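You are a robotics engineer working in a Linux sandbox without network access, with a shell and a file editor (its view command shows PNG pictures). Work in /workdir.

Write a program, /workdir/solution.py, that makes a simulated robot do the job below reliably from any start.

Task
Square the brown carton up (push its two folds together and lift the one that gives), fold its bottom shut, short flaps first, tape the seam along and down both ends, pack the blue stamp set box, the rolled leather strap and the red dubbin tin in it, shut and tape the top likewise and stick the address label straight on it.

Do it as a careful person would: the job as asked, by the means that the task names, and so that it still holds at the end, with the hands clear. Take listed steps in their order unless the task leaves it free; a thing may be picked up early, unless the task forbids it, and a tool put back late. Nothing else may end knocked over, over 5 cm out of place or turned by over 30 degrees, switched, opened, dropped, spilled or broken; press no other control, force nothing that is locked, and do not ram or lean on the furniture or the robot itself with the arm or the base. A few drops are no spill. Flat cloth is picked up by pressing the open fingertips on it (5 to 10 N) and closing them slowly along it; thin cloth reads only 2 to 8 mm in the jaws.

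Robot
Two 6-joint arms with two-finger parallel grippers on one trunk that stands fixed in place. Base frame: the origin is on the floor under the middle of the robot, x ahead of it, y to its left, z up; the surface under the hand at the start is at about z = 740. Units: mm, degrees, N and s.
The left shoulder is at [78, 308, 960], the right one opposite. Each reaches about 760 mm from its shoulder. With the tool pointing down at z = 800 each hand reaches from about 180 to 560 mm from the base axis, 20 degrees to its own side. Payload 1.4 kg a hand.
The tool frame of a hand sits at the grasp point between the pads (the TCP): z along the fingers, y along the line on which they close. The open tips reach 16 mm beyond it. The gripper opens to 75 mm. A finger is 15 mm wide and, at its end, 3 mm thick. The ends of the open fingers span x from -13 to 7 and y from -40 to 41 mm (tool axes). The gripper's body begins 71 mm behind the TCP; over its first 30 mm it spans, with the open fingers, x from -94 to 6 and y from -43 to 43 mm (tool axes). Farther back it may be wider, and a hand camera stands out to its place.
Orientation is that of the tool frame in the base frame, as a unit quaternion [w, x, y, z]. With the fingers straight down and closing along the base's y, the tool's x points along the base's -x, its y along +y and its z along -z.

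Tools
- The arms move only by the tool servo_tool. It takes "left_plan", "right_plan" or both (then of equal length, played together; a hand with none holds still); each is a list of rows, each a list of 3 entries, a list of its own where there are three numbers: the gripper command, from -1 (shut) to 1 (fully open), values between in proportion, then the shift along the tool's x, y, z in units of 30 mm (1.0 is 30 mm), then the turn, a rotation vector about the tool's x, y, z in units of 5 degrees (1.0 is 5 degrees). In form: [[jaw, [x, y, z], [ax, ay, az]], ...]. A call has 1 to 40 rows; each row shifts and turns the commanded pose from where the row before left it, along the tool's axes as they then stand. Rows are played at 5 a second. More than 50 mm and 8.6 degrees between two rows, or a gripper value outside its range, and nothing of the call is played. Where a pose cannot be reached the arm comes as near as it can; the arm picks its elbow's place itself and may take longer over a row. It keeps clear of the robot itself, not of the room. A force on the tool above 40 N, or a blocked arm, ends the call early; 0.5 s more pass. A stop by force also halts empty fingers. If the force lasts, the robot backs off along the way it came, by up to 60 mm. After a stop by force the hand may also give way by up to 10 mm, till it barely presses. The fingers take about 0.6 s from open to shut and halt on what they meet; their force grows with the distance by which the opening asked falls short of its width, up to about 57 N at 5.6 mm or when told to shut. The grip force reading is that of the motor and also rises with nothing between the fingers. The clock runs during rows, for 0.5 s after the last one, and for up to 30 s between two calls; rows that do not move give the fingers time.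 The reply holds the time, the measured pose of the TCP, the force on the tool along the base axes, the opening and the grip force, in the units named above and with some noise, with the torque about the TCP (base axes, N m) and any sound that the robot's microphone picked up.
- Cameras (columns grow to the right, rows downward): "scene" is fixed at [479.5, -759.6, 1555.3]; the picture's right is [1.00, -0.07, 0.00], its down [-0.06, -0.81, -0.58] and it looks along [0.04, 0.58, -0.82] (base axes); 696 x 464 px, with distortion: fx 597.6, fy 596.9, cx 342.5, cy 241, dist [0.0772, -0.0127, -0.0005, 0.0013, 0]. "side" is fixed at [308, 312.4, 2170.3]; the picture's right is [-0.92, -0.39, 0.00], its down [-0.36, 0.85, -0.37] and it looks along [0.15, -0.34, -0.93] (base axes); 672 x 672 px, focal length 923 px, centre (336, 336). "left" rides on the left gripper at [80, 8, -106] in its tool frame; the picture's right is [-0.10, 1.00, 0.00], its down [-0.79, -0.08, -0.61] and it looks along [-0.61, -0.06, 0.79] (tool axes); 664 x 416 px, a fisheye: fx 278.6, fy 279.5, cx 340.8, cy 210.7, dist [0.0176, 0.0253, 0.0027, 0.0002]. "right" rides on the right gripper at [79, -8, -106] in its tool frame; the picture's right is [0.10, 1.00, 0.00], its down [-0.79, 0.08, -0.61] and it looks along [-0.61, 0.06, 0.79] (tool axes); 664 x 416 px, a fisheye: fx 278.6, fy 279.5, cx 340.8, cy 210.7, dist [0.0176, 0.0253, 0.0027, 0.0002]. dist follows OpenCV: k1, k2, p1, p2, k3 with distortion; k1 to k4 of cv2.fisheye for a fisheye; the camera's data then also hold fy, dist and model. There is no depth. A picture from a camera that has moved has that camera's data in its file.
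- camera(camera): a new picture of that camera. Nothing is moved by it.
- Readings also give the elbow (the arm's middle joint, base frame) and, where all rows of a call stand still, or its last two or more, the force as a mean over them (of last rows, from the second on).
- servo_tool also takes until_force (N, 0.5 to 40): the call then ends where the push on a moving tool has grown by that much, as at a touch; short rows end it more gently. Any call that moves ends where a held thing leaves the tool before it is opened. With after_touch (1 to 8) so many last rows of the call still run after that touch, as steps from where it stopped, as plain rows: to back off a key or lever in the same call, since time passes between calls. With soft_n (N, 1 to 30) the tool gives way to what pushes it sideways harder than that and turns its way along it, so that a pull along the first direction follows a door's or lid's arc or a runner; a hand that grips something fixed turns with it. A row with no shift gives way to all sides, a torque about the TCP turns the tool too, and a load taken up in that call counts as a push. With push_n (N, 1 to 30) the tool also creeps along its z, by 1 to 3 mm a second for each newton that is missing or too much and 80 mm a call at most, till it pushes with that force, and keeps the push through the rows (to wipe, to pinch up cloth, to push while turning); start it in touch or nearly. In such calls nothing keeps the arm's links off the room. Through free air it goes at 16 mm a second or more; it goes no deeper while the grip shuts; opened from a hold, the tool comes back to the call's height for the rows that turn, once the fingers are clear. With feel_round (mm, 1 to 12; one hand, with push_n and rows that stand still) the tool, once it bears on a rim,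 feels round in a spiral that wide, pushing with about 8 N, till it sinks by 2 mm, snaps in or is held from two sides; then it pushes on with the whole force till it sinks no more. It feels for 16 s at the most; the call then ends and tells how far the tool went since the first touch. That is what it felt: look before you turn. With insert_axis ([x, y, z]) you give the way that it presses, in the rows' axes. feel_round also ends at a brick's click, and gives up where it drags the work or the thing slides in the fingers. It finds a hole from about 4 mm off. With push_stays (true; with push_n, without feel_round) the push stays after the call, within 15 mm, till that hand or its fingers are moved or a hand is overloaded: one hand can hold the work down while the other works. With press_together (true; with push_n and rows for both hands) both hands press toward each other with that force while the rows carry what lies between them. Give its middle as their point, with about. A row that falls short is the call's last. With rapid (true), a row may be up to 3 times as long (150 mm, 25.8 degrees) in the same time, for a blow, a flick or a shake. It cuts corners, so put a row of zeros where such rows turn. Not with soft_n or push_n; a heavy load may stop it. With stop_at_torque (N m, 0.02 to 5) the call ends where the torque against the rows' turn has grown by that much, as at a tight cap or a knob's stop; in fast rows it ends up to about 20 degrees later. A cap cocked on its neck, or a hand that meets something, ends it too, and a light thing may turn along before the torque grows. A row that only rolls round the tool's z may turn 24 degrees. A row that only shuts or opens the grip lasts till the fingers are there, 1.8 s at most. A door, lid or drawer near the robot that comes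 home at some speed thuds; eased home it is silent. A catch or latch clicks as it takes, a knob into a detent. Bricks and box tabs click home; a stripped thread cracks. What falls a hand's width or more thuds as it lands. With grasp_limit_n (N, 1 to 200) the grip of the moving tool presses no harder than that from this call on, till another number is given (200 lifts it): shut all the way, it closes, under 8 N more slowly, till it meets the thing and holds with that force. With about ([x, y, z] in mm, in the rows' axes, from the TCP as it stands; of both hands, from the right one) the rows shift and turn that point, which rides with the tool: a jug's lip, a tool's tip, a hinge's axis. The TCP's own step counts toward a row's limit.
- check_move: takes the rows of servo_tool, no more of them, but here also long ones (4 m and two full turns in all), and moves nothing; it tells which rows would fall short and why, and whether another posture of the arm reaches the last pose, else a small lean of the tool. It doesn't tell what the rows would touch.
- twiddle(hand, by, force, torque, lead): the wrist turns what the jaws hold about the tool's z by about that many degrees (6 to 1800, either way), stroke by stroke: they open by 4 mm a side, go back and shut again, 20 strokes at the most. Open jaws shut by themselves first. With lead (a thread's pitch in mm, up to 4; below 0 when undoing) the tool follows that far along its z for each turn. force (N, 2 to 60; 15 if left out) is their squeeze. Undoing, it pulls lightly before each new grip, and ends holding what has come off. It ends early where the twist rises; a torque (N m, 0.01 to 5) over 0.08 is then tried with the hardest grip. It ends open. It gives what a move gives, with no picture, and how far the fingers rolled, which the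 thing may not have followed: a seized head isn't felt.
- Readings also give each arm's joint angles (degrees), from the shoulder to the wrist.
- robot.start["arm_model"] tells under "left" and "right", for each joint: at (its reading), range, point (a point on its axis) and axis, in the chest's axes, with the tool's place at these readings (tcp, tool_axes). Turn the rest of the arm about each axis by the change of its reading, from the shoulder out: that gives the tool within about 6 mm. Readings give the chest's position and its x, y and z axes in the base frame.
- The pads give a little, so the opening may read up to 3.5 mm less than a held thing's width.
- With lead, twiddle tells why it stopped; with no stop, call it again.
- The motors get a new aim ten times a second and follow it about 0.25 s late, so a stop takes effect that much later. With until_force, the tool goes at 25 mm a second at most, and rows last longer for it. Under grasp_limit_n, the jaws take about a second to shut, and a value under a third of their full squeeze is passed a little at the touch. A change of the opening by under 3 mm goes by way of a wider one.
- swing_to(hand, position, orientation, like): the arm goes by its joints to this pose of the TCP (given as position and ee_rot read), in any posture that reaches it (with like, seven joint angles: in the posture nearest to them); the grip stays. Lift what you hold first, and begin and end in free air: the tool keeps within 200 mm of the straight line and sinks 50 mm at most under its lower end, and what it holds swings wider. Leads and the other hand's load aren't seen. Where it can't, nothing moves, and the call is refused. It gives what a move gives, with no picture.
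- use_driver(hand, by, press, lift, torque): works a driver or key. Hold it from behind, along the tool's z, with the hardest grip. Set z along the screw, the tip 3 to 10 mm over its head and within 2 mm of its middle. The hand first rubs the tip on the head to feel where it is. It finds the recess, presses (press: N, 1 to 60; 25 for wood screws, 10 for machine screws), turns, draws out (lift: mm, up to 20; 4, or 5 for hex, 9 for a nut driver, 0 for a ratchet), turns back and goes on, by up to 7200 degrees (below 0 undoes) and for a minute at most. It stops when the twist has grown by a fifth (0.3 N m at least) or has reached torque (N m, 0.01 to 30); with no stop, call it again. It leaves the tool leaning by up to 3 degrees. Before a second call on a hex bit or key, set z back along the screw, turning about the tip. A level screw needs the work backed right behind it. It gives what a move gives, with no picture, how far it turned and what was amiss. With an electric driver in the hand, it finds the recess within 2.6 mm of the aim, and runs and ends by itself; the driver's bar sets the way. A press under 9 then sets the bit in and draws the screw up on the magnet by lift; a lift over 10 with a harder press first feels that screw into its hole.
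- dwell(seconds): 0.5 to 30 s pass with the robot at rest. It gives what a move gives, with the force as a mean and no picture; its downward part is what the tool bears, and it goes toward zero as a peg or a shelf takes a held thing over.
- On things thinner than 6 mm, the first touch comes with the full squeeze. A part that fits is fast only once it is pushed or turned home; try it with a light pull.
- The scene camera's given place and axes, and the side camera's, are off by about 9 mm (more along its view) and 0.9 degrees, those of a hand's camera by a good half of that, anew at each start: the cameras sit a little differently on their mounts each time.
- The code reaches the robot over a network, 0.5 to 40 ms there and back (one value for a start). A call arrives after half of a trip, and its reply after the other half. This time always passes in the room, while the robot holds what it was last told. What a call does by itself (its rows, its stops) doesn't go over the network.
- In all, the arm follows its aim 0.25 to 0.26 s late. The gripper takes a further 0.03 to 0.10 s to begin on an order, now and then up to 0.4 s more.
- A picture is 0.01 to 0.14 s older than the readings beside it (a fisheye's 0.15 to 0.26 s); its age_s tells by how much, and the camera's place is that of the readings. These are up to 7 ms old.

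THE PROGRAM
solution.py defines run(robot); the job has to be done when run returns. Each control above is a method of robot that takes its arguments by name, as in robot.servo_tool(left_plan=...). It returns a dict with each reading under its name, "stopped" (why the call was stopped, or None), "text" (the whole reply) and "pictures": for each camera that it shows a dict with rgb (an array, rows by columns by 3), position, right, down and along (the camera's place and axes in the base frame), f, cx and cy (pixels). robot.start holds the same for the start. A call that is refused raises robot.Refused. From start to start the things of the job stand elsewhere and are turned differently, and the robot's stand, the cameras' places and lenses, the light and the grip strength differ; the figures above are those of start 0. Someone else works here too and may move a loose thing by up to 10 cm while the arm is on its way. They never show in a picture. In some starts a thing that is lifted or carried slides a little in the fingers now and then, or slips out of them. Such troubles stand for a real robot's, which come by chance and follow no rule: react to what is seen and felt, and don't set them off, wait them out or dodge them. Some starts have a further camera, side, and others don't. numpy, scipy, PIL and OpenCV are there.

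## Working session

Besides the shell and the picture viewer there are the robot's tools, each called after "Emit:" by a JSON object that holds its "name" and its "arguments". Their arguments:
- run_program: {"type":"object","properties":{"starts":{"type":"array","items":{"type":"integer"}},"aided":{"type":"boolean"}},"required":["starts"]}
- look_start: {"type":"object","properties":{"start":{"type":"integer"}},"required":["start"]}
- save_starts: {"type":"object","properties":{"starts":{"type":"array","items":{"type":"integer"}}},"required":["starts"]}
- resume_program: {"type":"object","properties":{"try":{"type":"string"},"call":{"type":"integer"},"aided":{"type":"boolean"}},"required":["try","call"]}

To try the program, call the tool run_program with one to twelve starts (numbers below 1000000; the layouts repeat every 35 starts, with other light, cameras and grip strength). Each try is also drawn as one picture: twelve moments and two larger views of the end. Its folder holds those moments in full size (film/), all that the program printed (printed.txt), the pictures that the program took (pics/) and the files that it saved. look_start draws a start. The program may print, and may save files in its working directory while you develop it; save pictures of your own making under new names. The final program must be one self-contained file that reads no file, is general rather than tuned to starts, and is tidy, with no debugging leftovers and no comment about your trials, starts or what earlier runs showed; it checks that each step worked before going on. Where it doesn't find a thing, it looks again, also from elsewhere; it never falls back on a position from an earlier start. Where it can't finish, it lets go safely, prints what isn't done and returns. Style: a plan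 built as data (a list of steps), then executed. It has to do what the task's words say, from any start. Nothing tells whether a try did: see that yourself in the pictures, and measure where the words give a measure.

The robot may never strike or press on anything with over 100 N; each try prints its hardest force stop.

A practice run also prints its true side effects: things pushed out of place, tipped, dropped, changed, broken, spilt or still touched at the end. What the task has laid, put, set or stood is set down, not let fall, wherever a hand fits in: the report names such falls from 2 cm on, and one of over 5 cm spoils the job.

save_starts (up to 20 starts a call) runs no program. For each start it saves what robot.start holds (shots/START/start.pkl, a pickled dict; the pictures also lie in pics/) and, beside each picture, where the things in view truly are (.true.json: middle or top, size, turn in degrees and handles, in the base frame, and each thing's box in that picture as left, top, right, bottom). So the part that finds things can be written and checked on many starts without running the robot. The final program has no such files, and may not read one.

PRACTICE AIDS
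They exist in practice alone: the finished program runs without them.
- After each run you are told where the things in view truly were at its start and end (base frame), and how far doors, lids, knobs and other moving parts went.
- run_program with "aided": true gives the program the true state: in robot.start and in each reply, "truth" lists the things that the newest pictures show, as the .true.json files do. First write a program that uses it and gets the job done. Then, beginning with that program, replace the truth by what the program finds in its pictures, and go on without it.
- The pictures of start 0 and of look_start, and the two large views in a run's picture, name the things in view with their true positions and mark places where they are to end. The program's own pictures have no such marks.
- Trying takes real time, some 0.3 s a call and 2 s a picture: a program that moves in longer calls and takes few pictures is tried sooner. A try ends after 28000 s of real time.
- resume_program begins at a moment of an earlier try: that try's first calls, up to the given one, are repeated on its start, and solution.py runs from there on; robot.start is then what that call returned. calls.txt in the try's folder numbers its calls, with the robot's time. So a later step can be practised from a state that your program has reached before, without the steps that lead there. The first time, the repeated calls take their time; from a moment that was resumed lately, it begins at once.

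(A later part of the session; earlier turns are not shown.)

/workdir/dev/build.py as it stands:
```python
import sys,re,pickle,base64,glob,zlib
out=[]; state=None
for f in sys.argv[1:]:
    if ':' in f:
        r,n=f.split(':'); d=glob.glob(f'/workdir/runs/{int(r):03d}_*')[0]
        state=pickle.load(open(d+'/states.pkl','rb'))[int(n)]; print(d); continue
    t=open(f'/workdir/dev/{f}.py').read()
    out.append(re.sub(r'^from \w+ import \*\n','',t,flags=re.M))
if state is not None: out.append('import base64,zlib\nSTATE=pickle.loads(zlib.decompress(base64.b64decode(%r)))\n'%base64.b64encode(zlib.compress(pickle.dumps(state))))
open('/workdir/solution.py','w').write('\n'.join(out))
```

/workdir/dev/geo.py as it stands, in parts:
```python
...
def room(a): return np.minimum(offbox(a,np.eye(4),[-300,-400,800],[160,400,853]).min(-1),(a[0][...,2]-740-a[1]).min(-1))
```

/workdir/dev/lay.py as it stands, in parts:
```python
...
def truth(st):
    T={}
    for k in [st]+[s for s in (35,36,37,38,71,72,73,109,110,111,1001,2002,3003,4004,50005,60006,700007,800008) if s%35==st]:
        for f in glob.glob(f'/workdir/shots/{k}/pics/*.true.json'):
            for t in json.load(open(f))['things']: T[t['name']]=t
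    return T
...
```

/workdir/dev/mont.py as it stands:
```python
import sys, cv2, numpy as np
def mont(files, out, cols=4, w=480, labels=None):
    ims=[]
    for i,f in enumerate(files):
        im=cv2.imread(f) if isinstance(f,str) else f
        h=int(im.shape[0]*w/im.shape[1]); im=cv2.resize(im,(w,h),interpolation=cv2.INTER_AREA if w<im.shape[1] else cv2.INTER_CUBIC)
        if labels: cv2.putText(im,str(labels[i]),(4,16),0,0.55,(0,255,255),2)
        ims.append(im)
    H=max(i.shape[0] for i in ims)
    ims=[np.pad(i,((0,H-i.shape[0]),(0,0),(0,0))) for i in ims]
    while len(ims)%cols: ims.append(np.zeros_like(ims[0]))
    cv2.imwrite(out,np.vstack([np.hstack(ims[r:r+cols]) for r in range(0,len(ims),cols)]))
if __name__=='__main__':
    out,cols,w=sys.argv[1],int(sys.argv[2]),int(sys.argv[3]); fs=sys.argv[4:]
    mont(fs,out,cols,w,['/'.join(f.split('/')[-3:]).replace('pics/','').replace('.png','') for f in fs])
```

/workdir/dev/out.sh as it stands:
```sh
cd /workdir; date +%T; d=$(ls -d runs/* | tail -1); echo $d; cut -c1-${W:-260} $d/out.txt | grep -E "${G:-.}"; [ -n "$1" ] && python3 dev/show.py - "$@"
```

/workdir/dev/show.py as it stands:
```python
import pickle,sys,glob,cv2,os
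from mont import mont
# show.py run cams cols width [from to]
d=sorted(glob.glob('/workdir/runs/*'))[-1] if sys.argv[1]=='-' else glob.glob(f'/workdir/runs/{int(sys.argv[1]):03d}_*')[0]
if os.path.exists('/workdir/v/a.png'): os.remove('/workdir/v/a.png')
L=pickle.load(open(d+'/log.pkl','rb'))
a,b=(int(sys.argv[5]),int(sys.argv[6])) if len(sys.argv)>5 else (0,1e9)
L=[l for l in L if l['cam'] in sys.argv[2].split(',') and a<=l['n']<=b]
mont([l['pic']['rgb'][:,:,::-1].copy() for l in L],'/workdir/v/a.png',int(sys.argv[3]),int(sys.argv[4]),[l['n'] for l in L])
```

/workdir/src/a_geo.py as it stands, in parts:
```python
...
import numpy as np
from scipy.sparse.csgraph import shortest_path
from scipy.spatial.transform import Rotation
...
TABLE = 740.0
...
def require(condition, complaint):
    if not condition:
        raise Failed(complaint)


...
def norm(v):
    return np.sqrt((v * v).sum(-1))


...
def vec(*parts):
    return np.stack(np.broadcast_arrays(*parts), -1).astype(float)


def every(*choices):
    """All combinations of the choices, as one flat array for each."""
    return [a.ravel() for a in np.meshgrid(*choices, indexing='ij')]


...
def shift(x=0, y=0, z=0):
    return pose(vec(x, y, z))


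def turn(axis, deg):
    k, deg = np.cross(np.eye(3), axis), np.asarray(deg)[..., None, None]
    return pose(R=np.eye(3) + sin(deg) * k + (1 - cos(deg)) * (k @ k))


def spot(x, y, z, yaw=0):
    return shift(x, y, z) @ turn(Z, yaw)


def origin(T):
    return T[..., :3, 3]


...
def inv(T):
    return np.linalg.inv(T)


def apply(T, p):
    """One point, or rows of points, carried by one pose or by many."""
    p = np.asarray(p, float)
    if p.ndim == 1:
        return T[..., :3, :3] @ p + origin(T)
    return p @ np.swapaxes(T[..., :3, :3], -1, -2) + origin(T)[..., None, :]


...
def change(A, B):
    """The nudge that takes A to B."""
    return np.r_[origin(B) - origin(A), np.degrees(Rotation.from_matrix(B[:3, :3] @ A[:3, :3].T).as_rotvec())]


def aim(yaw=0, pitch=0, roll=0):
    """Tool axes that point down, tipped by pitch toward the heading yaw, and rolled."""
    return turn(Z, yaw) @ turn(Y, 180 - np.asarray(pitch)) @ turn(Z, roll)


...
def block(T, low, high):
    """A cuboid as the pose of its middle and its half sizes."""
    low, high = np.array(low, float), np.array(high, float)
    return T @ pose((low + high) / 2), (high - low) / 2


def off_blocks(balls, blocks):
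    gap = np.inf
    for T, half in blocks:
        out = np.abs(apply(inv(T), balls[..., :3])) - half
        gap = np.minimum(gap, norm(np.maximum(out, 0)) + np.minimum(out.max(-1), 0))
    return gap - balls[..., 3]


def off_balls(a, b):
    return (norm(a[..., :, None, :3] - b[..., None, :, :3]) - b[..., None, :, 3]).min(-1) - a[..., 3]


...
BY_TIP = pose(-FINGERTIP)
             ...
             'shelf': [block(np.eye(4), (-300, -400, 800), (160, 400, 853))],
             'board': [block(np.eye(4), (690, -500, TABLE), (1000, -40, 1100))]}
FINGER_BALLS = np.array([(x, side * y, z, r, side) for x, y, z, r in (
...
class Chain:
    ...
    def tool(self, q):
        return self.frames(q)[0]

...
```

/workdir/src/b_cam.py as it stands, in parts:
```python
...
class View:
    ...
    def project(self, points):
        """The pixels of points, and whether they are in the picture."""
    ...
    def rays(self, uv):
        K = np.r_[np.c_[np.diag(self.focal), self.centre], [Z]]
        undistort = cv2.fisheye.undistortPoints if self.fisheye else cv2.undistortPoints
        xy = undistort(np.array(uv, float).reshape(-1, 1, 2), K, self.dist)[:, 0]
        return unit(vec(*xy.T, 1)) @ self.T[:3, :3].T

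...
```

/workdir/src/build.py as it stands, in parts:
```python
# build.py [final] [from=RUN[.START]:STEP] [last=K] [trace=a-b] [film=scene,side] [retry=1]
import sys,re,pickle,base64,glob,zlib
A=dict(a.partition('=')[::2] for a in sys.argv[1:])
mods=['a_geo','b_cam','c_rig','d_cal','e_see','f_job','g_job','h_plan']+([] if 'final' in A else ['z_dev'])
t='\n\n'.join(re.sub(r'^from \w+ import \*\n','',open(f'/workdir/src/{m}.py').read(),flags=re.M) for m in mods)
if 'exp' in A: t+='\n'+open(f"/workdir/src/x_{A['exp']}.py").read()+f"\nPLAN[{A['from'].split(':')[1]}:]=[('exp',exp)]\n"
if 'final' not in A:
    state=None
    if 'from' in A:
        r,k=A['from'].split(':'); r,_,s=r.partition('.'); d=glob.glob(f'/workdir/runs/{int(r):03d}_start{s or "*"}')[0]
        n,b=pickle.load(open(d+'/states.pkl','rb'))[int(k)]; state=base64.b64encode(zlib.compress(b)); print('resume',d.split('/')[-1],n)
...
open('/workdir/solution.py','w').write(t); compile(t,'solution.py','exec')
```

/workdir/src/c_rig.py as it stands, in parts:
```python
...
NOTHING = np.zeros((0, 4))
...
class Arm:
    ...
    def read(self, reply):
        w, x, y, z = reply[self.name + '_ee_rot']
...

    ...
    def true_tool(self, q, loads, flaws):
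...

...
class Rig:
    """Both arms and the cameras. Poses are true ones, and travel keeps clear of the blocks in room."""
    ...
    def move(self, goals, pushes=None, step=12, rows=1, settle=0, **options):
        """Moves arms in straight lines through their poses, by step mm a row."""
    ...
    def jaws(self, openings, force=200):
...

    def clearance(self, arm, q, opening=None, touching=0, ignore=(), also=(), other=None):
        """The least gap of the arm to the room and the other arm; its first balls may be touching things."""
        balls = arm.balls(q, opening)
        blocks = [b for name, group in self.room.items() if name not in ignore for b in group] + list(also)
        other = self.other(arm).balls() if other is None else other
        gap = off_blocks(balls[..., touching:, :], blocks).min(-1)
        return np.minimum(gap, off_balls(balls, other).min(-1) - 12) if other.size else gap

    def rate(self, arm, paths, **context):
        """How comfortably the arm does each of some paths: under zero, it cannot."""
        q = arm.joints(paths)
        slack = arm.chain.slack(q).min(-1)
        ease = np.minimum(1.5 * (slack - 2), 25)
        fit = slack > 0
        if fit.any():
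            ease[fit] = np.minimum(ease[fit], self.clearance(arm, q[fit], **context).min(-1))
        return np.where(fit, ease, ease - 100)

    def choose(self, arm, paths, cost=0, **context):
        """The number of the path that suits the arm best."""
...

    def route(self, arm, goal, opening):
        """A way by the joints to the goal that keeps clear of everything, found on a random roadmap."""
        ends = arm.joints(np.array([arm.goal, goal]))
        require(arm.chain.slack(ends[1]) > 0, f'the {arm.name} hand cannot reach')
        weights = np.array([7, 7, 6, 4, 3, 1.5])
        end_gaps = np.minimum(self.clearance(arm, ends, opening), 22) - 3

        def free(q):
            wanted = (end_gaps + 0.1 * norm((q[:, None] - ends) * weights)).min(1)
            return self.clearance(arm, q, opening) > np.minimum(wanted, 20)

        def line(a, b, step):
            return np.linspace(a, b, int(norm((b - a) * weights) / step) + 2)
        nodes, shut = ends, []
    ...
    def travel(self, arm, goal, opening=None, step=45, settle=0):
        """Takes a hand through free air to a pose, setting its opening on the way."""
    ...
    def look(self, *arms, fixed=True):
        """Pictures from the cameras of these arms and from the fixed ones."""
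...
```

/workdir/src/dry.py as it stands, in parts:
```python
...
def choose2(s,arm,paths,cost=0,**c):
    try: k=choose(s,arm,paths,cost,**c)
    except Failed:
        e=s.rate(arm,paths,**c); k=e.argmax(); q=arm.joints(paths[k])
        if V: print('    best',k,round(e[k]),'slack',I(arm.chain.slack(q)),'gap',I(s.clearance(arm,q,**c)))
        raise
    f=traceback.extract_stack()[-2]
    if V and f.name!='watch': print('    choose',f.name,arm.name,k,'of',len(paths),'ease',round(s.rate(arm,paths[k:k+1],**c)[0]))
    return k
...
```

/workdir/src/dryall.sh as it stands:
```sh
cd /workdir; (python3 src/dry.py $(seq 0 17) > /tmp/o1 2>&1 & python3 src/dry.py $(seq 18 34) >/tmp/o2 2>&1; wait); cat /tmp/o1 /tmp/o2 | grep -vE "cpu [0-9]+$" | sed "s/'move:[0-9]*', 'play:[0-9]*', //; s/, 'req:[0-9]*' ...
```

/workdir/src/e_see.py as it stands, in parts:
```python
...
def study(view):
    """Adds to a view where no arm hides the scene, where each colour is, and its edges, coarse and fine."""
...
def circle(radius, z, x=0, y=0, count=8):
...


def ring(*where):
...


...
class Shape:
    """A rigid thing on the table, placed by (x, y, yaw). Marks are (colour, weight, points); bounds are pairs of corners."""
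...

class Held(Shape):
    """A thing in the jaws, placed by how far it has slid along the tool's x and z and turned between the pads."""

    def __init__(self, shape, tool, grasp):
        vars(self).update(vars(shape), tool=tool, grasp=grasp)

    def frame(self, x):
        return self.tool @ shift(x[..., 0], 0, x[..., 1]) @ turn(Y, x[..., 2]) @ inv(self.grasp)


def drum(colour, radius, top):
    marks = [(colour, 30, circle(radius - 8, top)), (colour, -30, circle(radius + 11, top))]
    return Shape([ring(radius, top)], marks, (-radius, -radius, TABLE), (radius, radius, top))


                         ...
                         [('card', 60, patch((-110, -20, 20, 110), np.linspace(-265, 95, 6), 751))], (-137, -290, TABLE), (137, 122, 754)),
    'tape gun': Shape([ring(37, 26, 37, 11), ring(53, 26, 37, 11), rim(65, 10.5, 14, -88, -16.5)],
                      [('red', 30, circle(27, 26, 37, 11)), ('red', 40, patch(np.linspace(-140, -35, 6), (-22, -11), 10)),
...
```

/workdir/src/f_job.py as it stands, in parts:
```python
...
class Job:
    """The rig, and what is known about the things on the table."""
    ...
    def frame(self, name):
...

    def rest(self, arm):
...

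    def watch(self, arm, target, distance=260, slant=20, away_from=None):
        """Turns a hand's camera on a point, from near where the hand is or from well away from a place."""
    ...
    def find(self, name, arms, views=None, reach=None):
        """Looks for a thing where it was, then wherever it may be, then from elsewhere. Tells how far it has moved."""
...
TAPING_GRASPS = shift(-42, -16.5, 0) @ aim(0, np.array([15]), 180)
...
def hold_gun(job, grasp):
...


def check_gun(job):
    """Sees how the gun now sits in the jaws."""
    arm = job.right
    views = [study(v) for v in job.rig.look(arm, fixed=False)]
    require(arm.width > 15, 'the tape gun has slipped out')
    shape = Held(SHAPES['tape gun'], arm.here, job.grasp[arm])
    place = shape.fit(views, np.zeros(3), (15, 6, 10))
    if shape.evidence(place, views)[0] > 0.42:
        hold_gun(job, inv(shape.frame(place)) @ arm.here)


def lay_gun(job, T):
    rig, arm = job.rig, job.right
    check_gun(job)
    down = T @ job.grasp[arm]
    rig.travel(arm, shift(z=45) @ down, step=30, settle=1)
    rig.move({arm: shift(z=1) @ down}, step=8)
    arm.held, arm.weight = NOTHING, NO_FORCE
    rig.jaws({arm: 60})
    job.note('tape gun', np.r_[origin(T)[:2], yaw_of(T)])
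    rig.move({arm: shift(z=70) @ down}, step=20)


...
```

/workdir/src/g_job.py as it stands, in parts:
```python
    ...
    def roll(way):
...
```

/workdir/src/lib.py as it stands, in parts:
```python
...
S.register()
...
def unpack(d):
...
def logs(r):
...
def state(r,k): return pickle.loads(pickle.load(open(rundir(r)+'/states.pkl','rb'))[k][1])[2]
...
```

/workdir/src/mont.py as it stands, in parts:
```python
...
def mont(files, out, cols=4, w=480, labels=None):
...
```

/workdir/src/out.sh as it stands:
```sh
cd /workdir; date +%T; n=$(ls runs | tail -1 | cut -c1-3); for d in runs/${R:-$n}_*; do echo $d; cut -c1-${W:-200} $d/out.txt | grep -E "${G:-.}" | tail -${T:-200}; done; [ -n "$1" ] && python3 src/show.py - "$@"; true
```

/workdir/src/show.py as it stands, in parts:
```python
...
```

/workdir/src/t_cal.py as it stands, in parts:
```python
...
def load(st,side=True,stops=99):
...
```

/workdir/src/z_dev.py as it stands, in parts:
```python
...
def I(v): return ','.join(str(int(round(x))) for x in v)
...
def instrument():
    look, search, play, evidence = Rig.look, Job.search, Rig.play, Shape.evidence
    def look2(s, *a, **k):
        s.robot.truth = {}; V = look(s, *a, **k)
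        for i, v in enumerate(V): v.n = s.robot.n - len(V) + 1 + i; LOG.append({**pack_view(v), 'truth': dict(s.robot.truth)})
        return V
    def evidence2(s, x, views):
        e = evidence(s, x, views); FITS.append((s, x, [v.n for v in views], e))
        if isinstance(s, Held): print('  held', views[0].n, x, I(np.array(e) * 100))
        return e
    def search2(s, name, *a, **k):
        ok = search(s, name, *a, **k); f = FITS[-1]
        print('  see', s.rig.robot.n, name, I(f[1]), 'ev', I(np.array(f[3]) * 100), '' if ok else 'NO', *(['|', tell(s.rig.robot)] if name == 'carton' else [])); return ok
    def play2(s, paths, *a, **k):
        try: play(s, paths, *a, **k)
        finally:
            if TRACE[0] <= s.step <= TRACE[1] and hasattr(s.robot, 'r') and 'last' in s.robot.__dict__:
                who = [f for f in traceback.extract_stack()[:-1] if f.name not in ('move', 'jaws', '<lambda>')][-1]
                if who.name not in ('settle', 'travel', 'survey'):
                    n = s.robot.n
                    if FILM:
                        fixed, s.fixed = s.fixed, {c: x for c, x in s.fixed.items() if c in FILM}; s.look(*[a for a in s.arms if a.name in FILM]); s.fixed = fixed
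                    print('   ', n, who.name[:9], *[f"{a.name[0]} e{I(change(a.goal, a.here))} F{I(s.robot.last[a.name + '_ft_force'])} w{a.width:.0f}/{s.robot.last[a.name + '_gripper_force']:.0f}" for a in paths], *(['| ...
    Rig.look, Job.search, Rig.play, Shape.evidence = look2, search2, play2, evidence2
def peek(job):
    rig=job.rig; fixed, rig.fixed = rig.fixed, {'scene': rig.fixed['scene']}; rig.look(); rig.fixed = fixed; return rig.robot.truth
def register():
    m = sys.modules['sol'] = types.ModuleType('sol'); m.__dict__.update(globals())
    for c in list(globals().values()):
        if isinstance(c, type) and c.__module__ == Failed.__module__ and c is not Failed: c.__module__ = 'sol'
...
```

View /workdir/v/a.png

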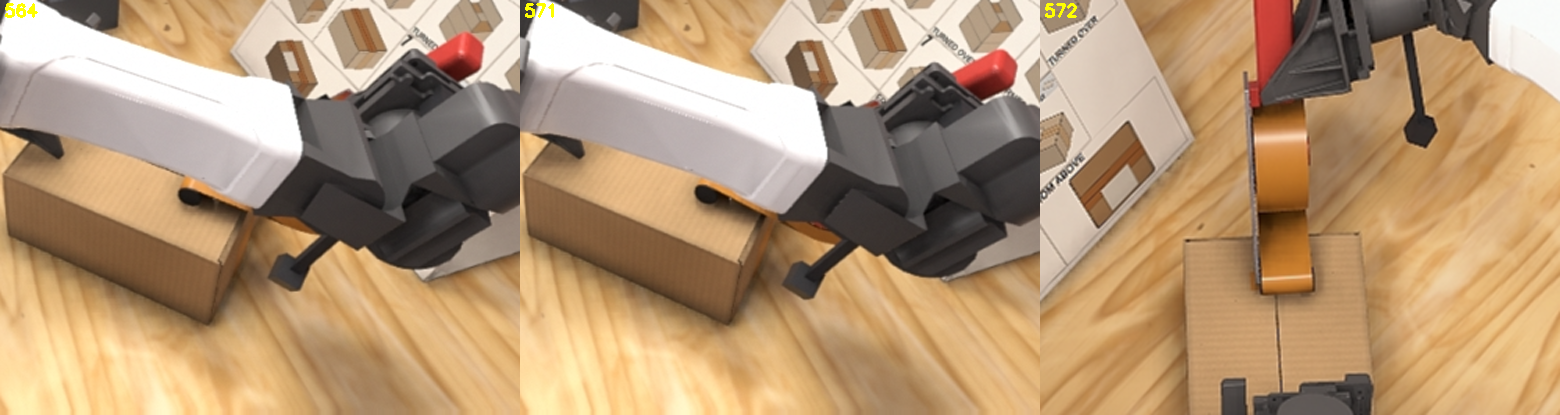

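```bash
cd /workdir && cat > src/t_gun.py <<'E'
from lib import *
from scipy.optimize import least_squares
def rim_rays(v):
    c=max(cv2.findContours((v.colours['red']>0).astype(np.uint8),cv2.RETR_EXTERNAL,cv2.CHAIN_APPROX_NONE)[0],key=cv2.contourArea)[:,0]
    return v.rays(c[c[:,1]>3][::3])
def radial(v,rays,G,z):
    o=apply(inv(G),origin(v.T)); d=rays@G[:3,:3]; p=o+d*((z-o[2])/d[:,2])[:,None]; return norm(p[:,:2]-(37,11))
L,F=logs('44'); job=state('43',12); arm=job.right
V=[study(unpack(L[n])) for n in (541,546)]; R=[rim_rays(v) for v in V]
f=lambda x:np.concatenate([radial(v,r,spot(x[0],x[1],769,42),x[2])-x[3] for v,r in zip(V,R)])
s=least_squares(f,[410,-544,26,37],loss='soft_l1',f_scale=.3); print(s.x.round(2),np.abs(f(s.x)).mean())
np.set_printoptions(precision=2)
for run,k,ns in (('44',12,(552,556,560,563,570)),('43',12,(551,565)),('37',6,(252,320))):
    L,F=logs(run)
    for n in ns:
        v=study(unpack(L[n])); tool=arm.true_tool(*v.posture,arm.flaws); r=rim_rays(v); o=[]
        for z,Rr in (s.x[2:],(26,37)):
            G=lambda x:tool@shift(*x[:3])@turn(Y,x[3])@inv(TAPING_GRASPS[0])
            f=lambda x:np.r_[(radial(v,r,G(x),z)-Rr)/.5,x/(10,2,2.5,15)]
            t=least_squares(f,np.zeros(4),loss='soft_l1'); o+=[t.x.round(1),np.abs(f(t.x)[:-4]).mean().round(2)/2]
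        print(run,n,*o)
E
python3 src/t_gun.py
```

```text
[ 409.8 -545.5   27.5   35.3] 3.393027711819032
44 552 [-0.1  2.3 -3.7 -0.9] 6.24 [ 0.7  1.2 -0.9 -1.3] 6.545
44 556 [-0.6  0.9  0.4 -0.9] 0.165 [ 0.1 -0.2  2.9 -1.7] 0.175
44 560 [  2.    8.5 -10.   -4.1] 5.83 [ 2.9  7.7 -6.6 -4.1] 6.115
44 563 [  2.    9.1 -11.2  -4.6] 5.845 [ 2.9  8.3 -7.8 -4.6] 6.13
44 570 [ -4.6  12.7 -19.3 -10.1] 6.195 [ -3.8  12.  -15.9 -10. ] 6.5
43 551 [36.6  1.6 -4.5 69.4] 0.0 [ 52.4  -2.4 -50.2  57.1] 0.0
43 565 [-2.7 -0.6 31.6 47.1] 3.74 [-4.7 -1.9 33.8 47.1] 3.925
37 252 [36.5  1.5 -4.4 69.5] 0.0 [ 52.6  -2.  -51.4  56.6] 0.0
37 320 [36.1  1.5 -4.5 69.6] 0.005 [ 52.2  -2.  -51.8  56.5] 0.005
```

```bash
cd /workdir && cat > src/t_gun.py <<'E'
from lib import *
from scipy.optimize import least_squares
def hull(v,p):
    m=(v.colours['red']>0).astype(np.uint8); m=cv2.morphologyEx(m,cv2.MORPH_OPEN,np.ones((7,7)))
    uv=v.project(p)[0]; C=cv2.findContours(m,cv2.RETR_EXTERNAL,cv2.CHAIN_APPROX_NONE)[0]
    return cv2.convexHull(max(C,key=cv2.contourArea))
def off(v,h,G,z,r):
    uv,ok=v.project(apply(G,circle(r,z,37,11,60))); return np.array([cv2.pointPolygonTest(h,tuple(p),True) if p[1]>25 else 0 for p in uv])
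L,F=logs('44'); job=state('43',12); arm=job.right
V=[study(unpack(L[n])) for n in (541,546)]; R=[hull(v,Z) for v in V]
f=lambda x:np.concatenate([off(v,r,spot(x[0],x[1],769,42),x[2],x[3]) for v,r in zip(V,R)])
s=least_squares(f,[410,-544,26,37],loss='soft_l1',diff_step=1e-3); print(s.x.round(2),np.abs(f(s.x)).mean())
np.set_printoptions(precision=2); ims=[]
for run,k,ns in (('44',12,(541,546,552,556,560,563,570)),('43',12,(551,565)),('37',6,(252,320))):
    L,F=logs(run)
    for n in ns:
        v=study(unpack(L[n])); im=v.rgb[...,::-1].copy(); im[v.colours['red']>0]=(255,0,0); ims.append(im[:260])
mont(ims,'v/a.png',4,330,list(range(11)))
E
python3 src/t_gun.py
```

```text
[ 410.4 -544.    22.7   37. ] 0.28119308861849773
```

View /workdir/v/a.png

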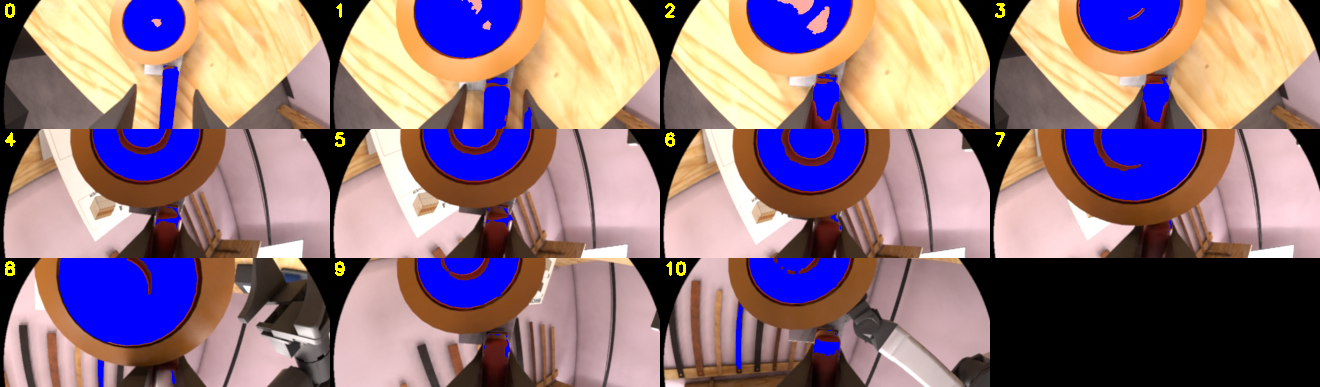

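```bash
cd /workdir && python3 - <<'E'
t=open('src/e_see.py').read()
i,j=t.index('class Held'),t.index('def drum')
t=t[:i]+t[j:]
t=t.replace("ring(37, 26, 37, 11), ring(53, 26, 37, 11)","ring(37.5, 23.5, 37, 11), ring(54, 24, 37, 11)")
open('src/e_see.py','w').write(t)
t=open('src/f_job.py').read()
i,j=t.index('def check_gun'),t.index('def lay_gun')
t=t[:i]+'''def seat_of_gun(view, tool):
    """The taping grasp as it now is, from the outline of the red disc in the tape roll."""
    view.arms = NOTHING
    red = cv2.morphologyEx((study(view).colours['red'] > 0).astype(np.uint8), cv2.MORPH_OPEN, np.ones((7, 7)))
    outlines = cv2.findContours(red, cv2.RETR_EXTERNAL, cv2.CHAIN_APPROX_NONE)[0]
    require(outlines, 'the tape gun is not in the hand')
    disc, slid = cv2.convexHull(max(outlines, key=cv2.contourArea)), np.zeros(4)

    def grasp(x):
        return TAPING_GRASPS[0] @ shift(*x[:3]) @ turn(Y, x[3])

    def pixels(x):
        return view.project(apply(tool @ inv(grasp(x)), circle(37, 23.5, 37, 11, 60)))[0]

    def misfit(x):
        return np.r_[[cv2.pointPolygonTest(disc, tuple(uv), True) for uv in pixels(x)[shown]], x / (5, 1.5, 1, 8)]
    for _ in range(3):
        shown = pixels(slid)[:, 1] > 12
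        slid = least_squares(lambda x: misfit(x - 100), slid + 100, loss='soft_l1', diff_step=1e-3).x - 100
    require(shown.sum() > 10 and np.median(np.abs(misfit(slid))) < 2, 'the tape gun sits askew')
    return grasp(slid)


def check_gun(job):
    arm = job.right
    hold_gun(job, seat_of_gun(job.rig.look(arm, fixed=False)[0], arm.here))


'''+t[j:]
t=t.replace("    check_gun(job)\n    down =","    down =")
open('src/f_job.py','w').write(t)
t=open('src/a_geo.py').read()
t=t.replace("from scipy.sparse","from scipy.optimize import least_squares\nfrom scipy.sparse")
t=t.replace("[block(np.eye(4), (690, -500, TABLE), (1000, -40, 1100))]","[block(shift(690, 0, TABLE) @ turn(Y, 20), (0, -550, 0), (200, -40, 320))]")
open('src/a_geo.py','w').write(t)
t=open('src/c_rig.py').read()
i,j=t.index('    def clearance'),t.index('    def rate')
t=t[:i]+'''    def gaps(self, arm, q, opening=None, touching=0, ignore=(), also=(), other=None):
        """The arm's gaps to each thing in the room and to the other arm; its first balls may be touching things."""
        balls = arm.balls(q, opening)
        groups = [group for name, group in self.room.items() if name not in ignore] + [also]
        gaps = [off_blocks(balls[..., touching:, :], group).min(-1) for group in groups]
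        other = self.other(arm).balls() if other is None else other
        return vec(*gaps, off_balls(balls, other).min(-1) - 12 if other.size else np.inf)

'''+t[j:]
t=t.replace("self.clearance(arm, q[fit], **context).min(-1))","self.gaps(arm, q[fit], **context).min((-2, -1)))")
t=t.replace("np.minimum(self.clearance(arm, ends, opening), 22) - 3","np.minimum(self.gaps(arm, ends, opening), 22) - 3")
t=t.replace("(end_gaps + 0.1 * norm((q[:, None] - ends) * weights)).min(1)","(end_gaps + 0.1 * norm((q[:, None] - ends) * weights)[..., None]).min(1)")
t=t.replace("return self.clearance(arm, q, opening) > np.minimum(wanted, 20)","return (self.gaps(arm, q, opening) > np.minimum(wanted, 20)).all(-1)")
open('src/c_rig.py','w').write(t)
t=open('src/dry.py').read()
t=t.replace("s.clearance(arm,q,**c)","s.gaps(arm,q,**c).min(-1)),[n for n in [*s.room,'also','arm'] if n not in c.get('ignore',())][s.gaps(arm,q,**c).min(0).argmin()],(''")
open('src/dry.py','w').write(t)
t=open('src/z_dev.py').read()
t=t.replace("        if isinstance(s, Held): print('  held', views[0].n, x, I(np.array(e) * 100))\n","")
t=t.replace("    Rig.look, Job.search, Rig.play, Shape.evidence = look2","""    seat = seat_of_gun
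    def seat2(v, T):
        g = seat(v, T); print('  held', v.n, change(np.eye(4), inv(TAPING_GRASPS[0]) @ g)); return g
    globals()['seat_of_gun'] = seat2
    Rig.look, Job.search, Rig.play, Shape.evidence = look2""")
t=t.replace("def register():","class Held(Shape): pass\ndef register():")
open('src/z_dev.py','w').write(t)
E
python3 src/build.py; cat > src/t_gun.py <<'E'
from lib import *
arm=state('43',12).right
for run,k,ns in (('44',12,(552,556,560,563,570)),('43',12,(551,565)),('37',6,(252,320))):
    L,F=logs(run)
    for n in ns:
        v=unpack(L[n]); g=seat_of_gun(v,arm.true_tool(*v.posture,arm.flaws)); print(run,n,change(np.eye(4),inv(TAPING_GRASPS[0])@g))
E
python3 src/t_gun.py; grep -ho "leaflet middle[^;]*" runs/*/*.txt 2>/dev/null | sort | uniq | head; python3 - <<'E'
import json,glob
o=[]
for s in range(35):
    for f in glob.glob(f'/workdir/shots/{s}/pics/*.true.json'):
        for t in json.load(open(f))['things']:
            if 'leaf' in t['name']: o.append((s,t['centre'],t['size']))
print(o[:8])
E
```

```text
44 552 [-0.4 -0.8 -0.4  0.  -0.6  0. ]
44 556 [-1.4  0.  -0.1  0.   0.2  0. ]
44 560 [-1.  -7.9  0.1  0.  -3.   0. ]
44 563 [-1.4 -8.5 -0.1  0.  -4.3  0. ]
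44 570 [  5.7 -12.5   0.2   0.   -6.1   0. ]
43 551 [  0.4 -10.4   1.8   0.  -20.5   0. ]
[]Traceback (most recent call last):
  File "/workdir/src/t_gun.py", line 6, in <module>
    v=unpack(L[n]); g=seat_of_gun(v,arm.true_tool(*v.posture,arm.flaws)); print(run,n,change(np.eye(4),inv(TAPING_GRASPS[0])@g))
                      ~~~~~~~~~~~^^^^^^^^^^^^^^^^^^^^^^^^^^^^^^^^^^^^^^^
  File "/workdir/solution.py", line 1129, in seat_of_gun
    require(shown.sum() > 10 and np.median(np.abs(misfit(slid))) < 2, 'the tape gun sits askew')
    ~~~~~~~^^^^^^^^^^^^^^^^^^^^^^^^^^^^^^^^^^^^^^^^^^^^^^^^^^^^^^^^^^^^^^^^^^^^^^^^^^^^^^^^^^^^^
  File "/workdir/solution.py", line 23, in require
    raise Failed(complaint)
solution.Failed: the tape gun sits askew
```

```bash
cd /workdir && python3 src/build.py from=43:12 trace=12-12
```

```text
resume 043_start1 533
```

Emit:
{"name": "resume_program", "arguments": {"try": "043_start1", "call": 533, "aided": true}}

```text
start 1: the program ran to its end; ended at 737 s after 64 calls; force stops 0; side effects: blue stamp set box was let fall 2 cm into its place; picture: runs/045_start1/film.png
truly, at the start (base frame, mm): brown carton middle [424.0, -41.0, 742.0], turned -84.0 degrees; blue stamp set box middle [429.0, 225.0, 762.0], turned -90.0 degrees; brown carton inside top [380.0, -46.0, 828.0], turned -84.0 degrees; rolled leather strap middle [341.0, 268.0, 760.0], turned -90.0 degrees; red dubbin tin middle [341.0, 182.0, 764.0], turned -90.0 degrees; address label middle [537.0, 193.0, 815.0], turned -89.0 degrees; brown carton left bottom flap middle [331.0, -15.0, 749.0], turned to 0.0 degrees (shut 90.0, open 0.0); brown carton front bottom flap middle [331.0, -51.0, 742.0], turned to 0.0 degrees (shut 90.0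, open 0.0); brown carton back bottom flap middle [348.0, -220.0, 752.0], turned to 0.0 degrees (shut 90.0, open 0.0); brown carton left wall middle [421.0, -7.0, 749.0], turned to 2.0 degrees (shut 90.0, open 0.0); brown carton right bottom flap middle [355.0, -254.0, 745.0], turned to -0.0 degrees (shut 90.0, open 0.0); brown carton back wall middle [441.0, -211.0, 752.0], turned to 178.0 degrees (shut 90.0, open 0.0); brown carton right wall middle [445.0, -246.0, 745.0], turned to 2.0 degrees (shut 90.0, open 0.0); brown carton left top flap middle [510.0, 2.0, 749.0], turned to 0.0 degrees (shut 90.0, open 0.0); brown carton front top flap middle [518.0, -32.0, 742.0], turned to 0.0 degrees (shut 90.0, open 0.0); brown carton back top flap middle [535.0, -201.0, 752.0], turned to 0.0 degrees (shut 90.0, open 0.0)
truly, at the end (base frame, mm): brown carton middle [567.0, -167.0, 792.0], turned -48.0 degrees; blue stamp set box middle [435.0, 227.0, 762.0], turned -89.0 degrees; address label middle [537.0, 193.0, 815.0], turned -89.0 degrees; brown carton left top flap middle [451.0, -168.0, 839.0], turned to 90.0 degrees (shut 90.0, open 0.0); red tape gun middle [473.0, -454.0, 769.0], turned 9.0 degrees; brown carton front top flap middle [536.0, -196.0, 843.0], turned to 90.3 degrees (shut 90.0, open 0.0); brown carton left wall middle [422.0, -136.0, 792.0], turned to 89.4 degrees (shut 90.0, open 0.0); brown carton back top flap middle [472.0, -256.0, 843.0], turned to 90.1 degrees (shut 90.0, open 0.0); brown carton left bottom flap middle [451.0, -168.0, 745.0], turned to 89.7 degrees (shut 90.0, open 0.0); brown carton back wall middle [440.0, -285.0, 792.0], turned to 90.6 degrees (shut 90.0, open 0.0); brown carton right top flap middle [557.0, -284.0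, 839.0], turned to 90.0 degrees (shut 90.0, open 0.0); brown carton right wall middle [586.0, -316.0, 792.0], turned to 89.4 degrees (shut 90.0, open 0.0); label feeder middle [563.0, 194.0, 777.0], turned -89.0 degrees; leaflet middle [850.0, -186.0, 873.0], turned -89.0 degrees; prize tray middle [383.0, 225.0, 746.0], turned -90.0 degrees
truly, parts that move: brown carton left bottom flap turns from 90 (shut) to 0 (open) degrees: 0 at the start, 0 to 89.7 on the way, 89.7 at the end; brown carton front bottom flap turns from 90 (shut) to 0 (open) degrees: 0 at the start, 0 to 0 on the way, 0 at the end; brown carton back bottom flap turns from 90 (shut) to 0 (open) degrees: 0 at the start, 0 to 0 on the way, 0 at the end; brown carton left wall turns from 90 (shut) to 0 (open) degrees: 2 at the start, 2 to 89.4 on the way, 89.4 at the end; brown carton right bottom flap turns from 90 (shut) to 0 (open) degrees: -0 at the start, -0 to -0 on the way, -0 at the end; brown carton back wall turns from 90 (shut) to 0 (open) degrees: 178 at the start, 90.6 to 178 on the way, 90.6 at the end; brown carton right wall turns from 90 (shut) to 0 (open) degrees: 2 at the start, 2 to 89.4 on the way, 89.4 at the end; brown carton left top flap turns from 90 (shut) to 0 (open) degrees: 0 at the start, 0 to 90 on the way, 90 at the end
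```

```bash
cd /workdir && W=100 sh src/out.sh; ls runs/045_start1/film
```

```text
22:07:56
runs/045_start1
  see 538 carton 507,-221,42,0,90,90,90,90 ev 48,0  | 566,-165,792 y-48 t90
  see 543 tape gun 409,-545,42 ev 84,81 
    544 take_gun r e2,4,-2,0,0,0 F-1,1,1 w60/0
    547 take_gun r e-1,0,-1,0,0,0 F1,-2,0 w22/52
    548 take_gun r e-3,-1,0,0,1,0 F1,-1,-6 w22/52
  held 551 [-1.6 -1.   0.6  0.   0.1  0. ]
    552 press r e-1,5,0,1,0,1 F5,-2,-4 w22/52
    556 heard rip
    556 press r e-2,0,-4,0,0,0 F8,-6,-4 w22/52
    557 heard snap, rip, rip
    557 press r e-2,2,-5,0,0,0 F4,-5,-7 w22/52
    558 press r e-2,2,-2,0,0,1 F1,0,-5 w22/52
    559 press r e-3,5,-1,1,0,1 F4,-2,-3 w22/52
    560 press r e0,3,-2,-1,0,1 F4,-2,-2 w22/52
    561 heard rip
    561 press r e1,1,-1,-1,-1,0 F2,-2,3 w22/53
    562 heard rip, rip, rip
    562 press r e0,3,-3,-1,0,0 F3,-1,1 w22/52
    563 tape_seam l e-3,1,-1,1,0,0 F-2,2,0 w0/37
    564 tape_seam l e-8,-1,1,-1,2,-1 F-4,8,21 w0/37
    565 heard rip, rip, rip, rip, rip, rip
    565 press r e-6,1,-6,-1,0,1 F2,1,2 w22/52
    566 press r e-5,3,-11,0,2,1 F0,0,-2 w22/52
    567 press r e-3,1,-4,0,0,0 F1,0,-3 w22/52
    568 press r e-1,-2,-3,-1,-1,-1 F0,1,-2 w22/52
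    569 heard rip
    569 press r e-1,-1,-2,-1,-1,-1 F-3,4,-2 w22/52
    570 heard rip
    570 press r e-1,-3,-3,-1,-1,-1 F-4,5,-2 w22/52
    571 heard snap
    571 press r e-1,0,2,0,-2,-1 F-3,2,-6 w22/52
    572 press r e0,4,7,1,-2,0 F-6,1,-2 w22/52
    573 press r e-2,2,3,1,-1,0 F0,0,-6 w22/52
    574 press r e-3,2,0,1,-1,0 F0,0,-6 w22/52
    575 tape_seam l e-7,3,-3,0,1,0 F1,0,0 w0/37
    578 lay_gun r e2,-1,-2,0,0,0 F0,1,-2 w22/52
    579 lay_gun r e2,-2,-3,0,0,-1 F-1,2,1 w60/0
    580 lay_gun r e1,-1,-1,0,0,0 F0,-1,-1 w60/0
DONE 12 tape the top call 581 t=716
  see 586 tape gun 407,-544,42 ev 69,97 
DONE 13 put the tape gun back call 597 t=737
00_630s.png
01_634s.png
02_634s.png
03_640s.png
04_640s.png
05_674s.png
06_674s.png
07_710s.png
08_710s.png
09_722s.png
10_722s.png
11_737s.png
```

```bash
cd /workdir && grep heard runs/037_start1/out.txt | tr '\n' ';'; python3 -c "
import cv2
im=cv2.imread('runs/045_start1/film.png'); print(im.shape); h=im.shape[0]; cv2.imwrite('v/a.png',im[int(h*.58):])"
```

```text
    262 heard rip;    265 heard rip;    277 heard rip, rip, rip;    286 heard rip, rip, rip, rip, rip, rip;    289 heard rip;    298 heard rip;    301 heard rip;    304 heard snap;(1000, 1280, 3)
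```

View /workdir/v/a.png

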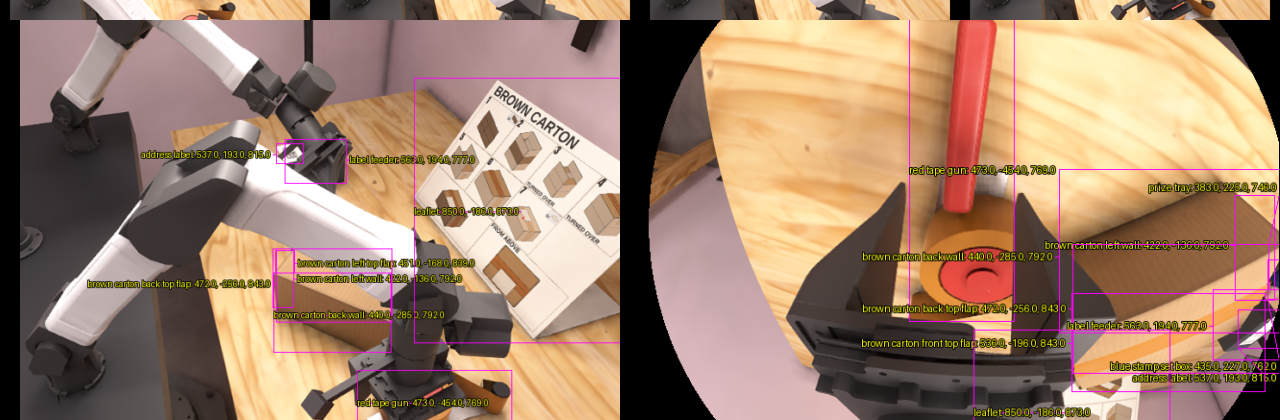

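```bash
cd /workdir && cat > src/x_lab.py <<'E'
def exp(job):
    rig, left, right = job.rig, job.left, job.right
    job.rest(left)
    box = job.frame('carton')
    rig.travel(right, shift(420, -560, 900) @ aim(50, 50)); rig.look(right)
    rig.travel(right, shift(450, -60, 930) @ aim(75, 75))
    pitch, roll = (a[:, None] for a in every((60, 70, 50), (90, -90)))
    back, peeled, steeper = np.array([(60, 0, 0), (25, 0, 0), (0, 0, 0), (0, 25, 10), (0, 50, 15), (0, 75, 15), (0, 100, 15), (0, 140, 15)]).T
    def way():
        paths = job.frame('label') @ shift(-39 - back + 0.4 * peeled, 0, 815 + 0.8 * peeled) @ aim(0, pitch - steeper, roll) @ BY_TIP
        return paths[rig.choose(left, paths, np.arange(6) * 3, opening=40, touching=4)]
    job.watch(left, origin(job.frame('label')) + 815 * Z, 200, 25); job.find('label', [left])
    path = way(); print(path[2].round(2))
    rig.travel(left, path[0], 40)
    rig.move({left: path[1]}, settle=2); rig.move({left: path[2]}, settle=2); rig.look(left, right, fixed=False)
    rig.jaws({left: 0}); rig.look(left, right, fixed=False)
    for T in path[3:]:
        rig.move({left: T}, step=4); rig.look(right, fixed=False); print(rig.robot.truth.get('address label'))
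    rig.look(left, fixed=False)
E
python3 src/build.py from=45:14 trace=14-14 exp=lab
```

```text
resume 045_start1 597
```

Emit:
{"name": "resume_program", "arguments": {"try": "045_start1", "call": 597, "aided": true}}

```text
start 1: the program ran to its end; ended at 783 s after 44 calls; force stops 0; side effects: winner label is still touched; blue stamp set box was let fall 2 cm into its place; picture: runs/046_start1/film.png
truly, at the start (base frame, mm): brown carton middle [424.0, -41.0, 742.0], turned -84.0 degrees; blue stamp set box middle [429.0, 225.0, 762.0], turned -90.0 degrees; brown carton inside top [380.0, -46.0, 828.0], turned -84.0 degrees; rolled leather strap middle [341.0, 268.0, 760.0], turned -90.0 degrees; red dubbin tin middle [341.0, 182.0, 764.0], turned -90.0 degrees; address label middle [537.0, 193.0, 815.0], turned -89.0 degrees; brown carton left bottom flap middle [331.0, -15.0, 749.0], turned to 0.0 degrees (shut 90.0, open 0.0); brown carton front bottom flap middle [331.0, -51.0, 742.0], turned to 0.0 degrees (shut 90.0, open 0.0); brown carton back bottom flap middle [348.0, -220.0, 752.0], turned to 0.0 degrees (shut 90.0, open 0.0); brown carton left wall middle [421.0, -7.0, 749.0], turned to 2.0 degrees (shut 90.0, open 0.0); brown carton right bottom flap middle [355.0, -254.0, 745.0], turned to -0.0 degrees (shut 90.0, open 0.0); brown carton back wall middle [441.0, -211.0, 752.0], turned to 178.0 degrees (shut 90.0, open 0.0); brown carton right wall middle [445.0, -246.0, 745.0], turned to 2.0 degrees (shut 90.0, open 0.0); brown carton left top flap middle [510.0, 2.0, 749.0], turned to 0.0 degrees (shut 90.0, open 0.0); brown carton front top flap middle [518.0, -32.0, 742.0], turned to 0.0 degrees (shut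 90.0, open 0.0); brown carton back top flap middle [535.0, -201.0, 752.0], turned to 0.0 degrees (shut 90.0, open 0.0)
truly, at the end (base frame, mm): brown carton middle [567.0, -167.0, 792.0], turned -48.0 degrees; blue stamp set box middle [435.0, 227.0, 762.0], turned -89.0 degrees; address label middle [576.0, 190.0, 897.0], turned -90.0 degrees; brown carton left top flap middle [451.0, -168.0, 839.0], turned to 90.0 degrees (shut 90.0, open 0.0); brown carton left wall middle [422.0, -136.0, 792.0], turned to 89.4 degrees (shut 90.0, open 0.0); label feeder middle [563.0, 194.0, 777.0], turned -89.0 degrees; brown carton front top flap middle [536.0, -196.0, 843.0], turned to 90.3 degrees (shut 90.0, open 0.0); brown carton back top flap middle [472.0, -256.0, 843.0], turned to 90.1 degrees (shut 90.0, open 0.0); prize tray middle [383.0, 225.0, 746.0], turned -90.0 degrees; brown carton back wall middle [440.0, -285.0, 792.0], turned to 90.6 degrees (shut 90.0, open 0.0); brown carton right top flap middle [557.0, -284.0, 839.0], turned to 90.0 degrees (shut 90.0, open 0.0); brown carton right wall middle [586.0, -316.0, 792.0], turned to 89.4 degrees (shut 90.0, open 0.0); red tape gun middle [473.0, -454.0, 769.0], turned 9.0 degrees; leaflet middle [850.0, -186.0, 873.0], turned -89.0 degrees
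truly, parts that move: brown carton left bottom flap turns from 90 (shut) to 0 (open) degrees: 0 at the start, 0 to 89.7 on the way, 89.7 at the end; brown carton front bottom flap turns from 90 (shut) to 0 (open) degrees: 0 at the start, 0 to 0 on the way, 0 at the end; brown carton back bottom flap turns from 90 (shut) to 0 (open) degrees: 0 at the start, 0 to 90 on the way, 90 at the end; brown carton left wall turns from 90 (shut) to 0 (open) degrees: 2 at the start, 2 to 89.4 on the way, 89.4 at the end; brown carton right bottom flap turns from 90 (shut) to 0 (open) degrees: -0 at the start, -0 to -0 on the way, -0 at the end; brown carton back wall turns from 90 (shut) to 0 (open) degrees: 178 at the start, 90.6 to 178 on the way, 90.6 at the end; brown carton right wall turns from 90 (shut) to 0 (open) degrees: 2 at the start, 2 to 89.4 on the way, 89.4 at the end; brown carton left top flap turns from 90 (shut) to 0 (open) degrees: 0 at the start, 0 to 90 on the way, 90 at the end
```

```bash
cd /workdir && W=150 sh src/out.sh 4 420 left,right raw
```

```text
22:13:16
runs/046_start1
  see 609 label 543,196,1 ev 85,89 
[[ -0.    0.5   0.9 490.6]
 [  1.    0.    0.  197.2]
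 [ -0.    0.9  -0.5 823. ]
 [  0.    0.    0.    1. ]]
    611 exp l e1,0,-2,0,-1,0 F-1,1,1 w40/0
    614 exp l e1,0,2,0,0,0 F-2,0,0 w40/0
    620 exp l e2,-1,6,0,-1,0 F-5,0,4 w0/53
    624 exp l e1,-2,3,-1,-2,0 F1,0,-1 w0/52
{'name': 'address label', 'centre': [549.0, 190.0, 833.0], 'size': [76.0, 114.0, 0.0], 'yaw': -89.0, 'tilt': 15, 'foot_top_z': [815.0, 851.0]}
    627 exp l e0,-1,2,-1,-1,0 F0,1,-1 w0/52
{'name': 'address label', 'centre': [554.0, 192.0, 842.0], 'size': [76.0, 114.0, 0.0], 'yaw': -89.0, 'tilt': 28, 'foot_top_z': [815.0, 870.0]}
    630 exp l e-1,-1,0,-1,-1,0 F1,0,-2 w0/52
{'name': 'address label', 'centre': [559.0, 191.0, 853.0], 'size': [76.0, 114.0, 0.0], 'yaw': -90.0, 'tilt': 42, 'foot_top_z': [815.0, 890.0]}
    633 exp l e-2,0,0,0,-1,-1 F0,0,-1 w0/52
{'name': 'address label', 'centre': [559.0, 192.0, 863.0], 'size': [76.0, 114.0, 0.0], 'yaw': -90.0, 'tilt': 55, 'foot_top_z': [818.0, 908.0]}
    636 exp l e-1,-3,1,0,-1,-1 F0,0,-1 w0/53
{'name': 'address label', 'centre': [576.0, 190.0, 895.0], 'size': [76.0, 114.0, 0.0], 'yaw': -90.0, 'tilt': 55, 'foot_top_z': [850.0, 941.0]}
DONE 14 exp call 641 t=783
```

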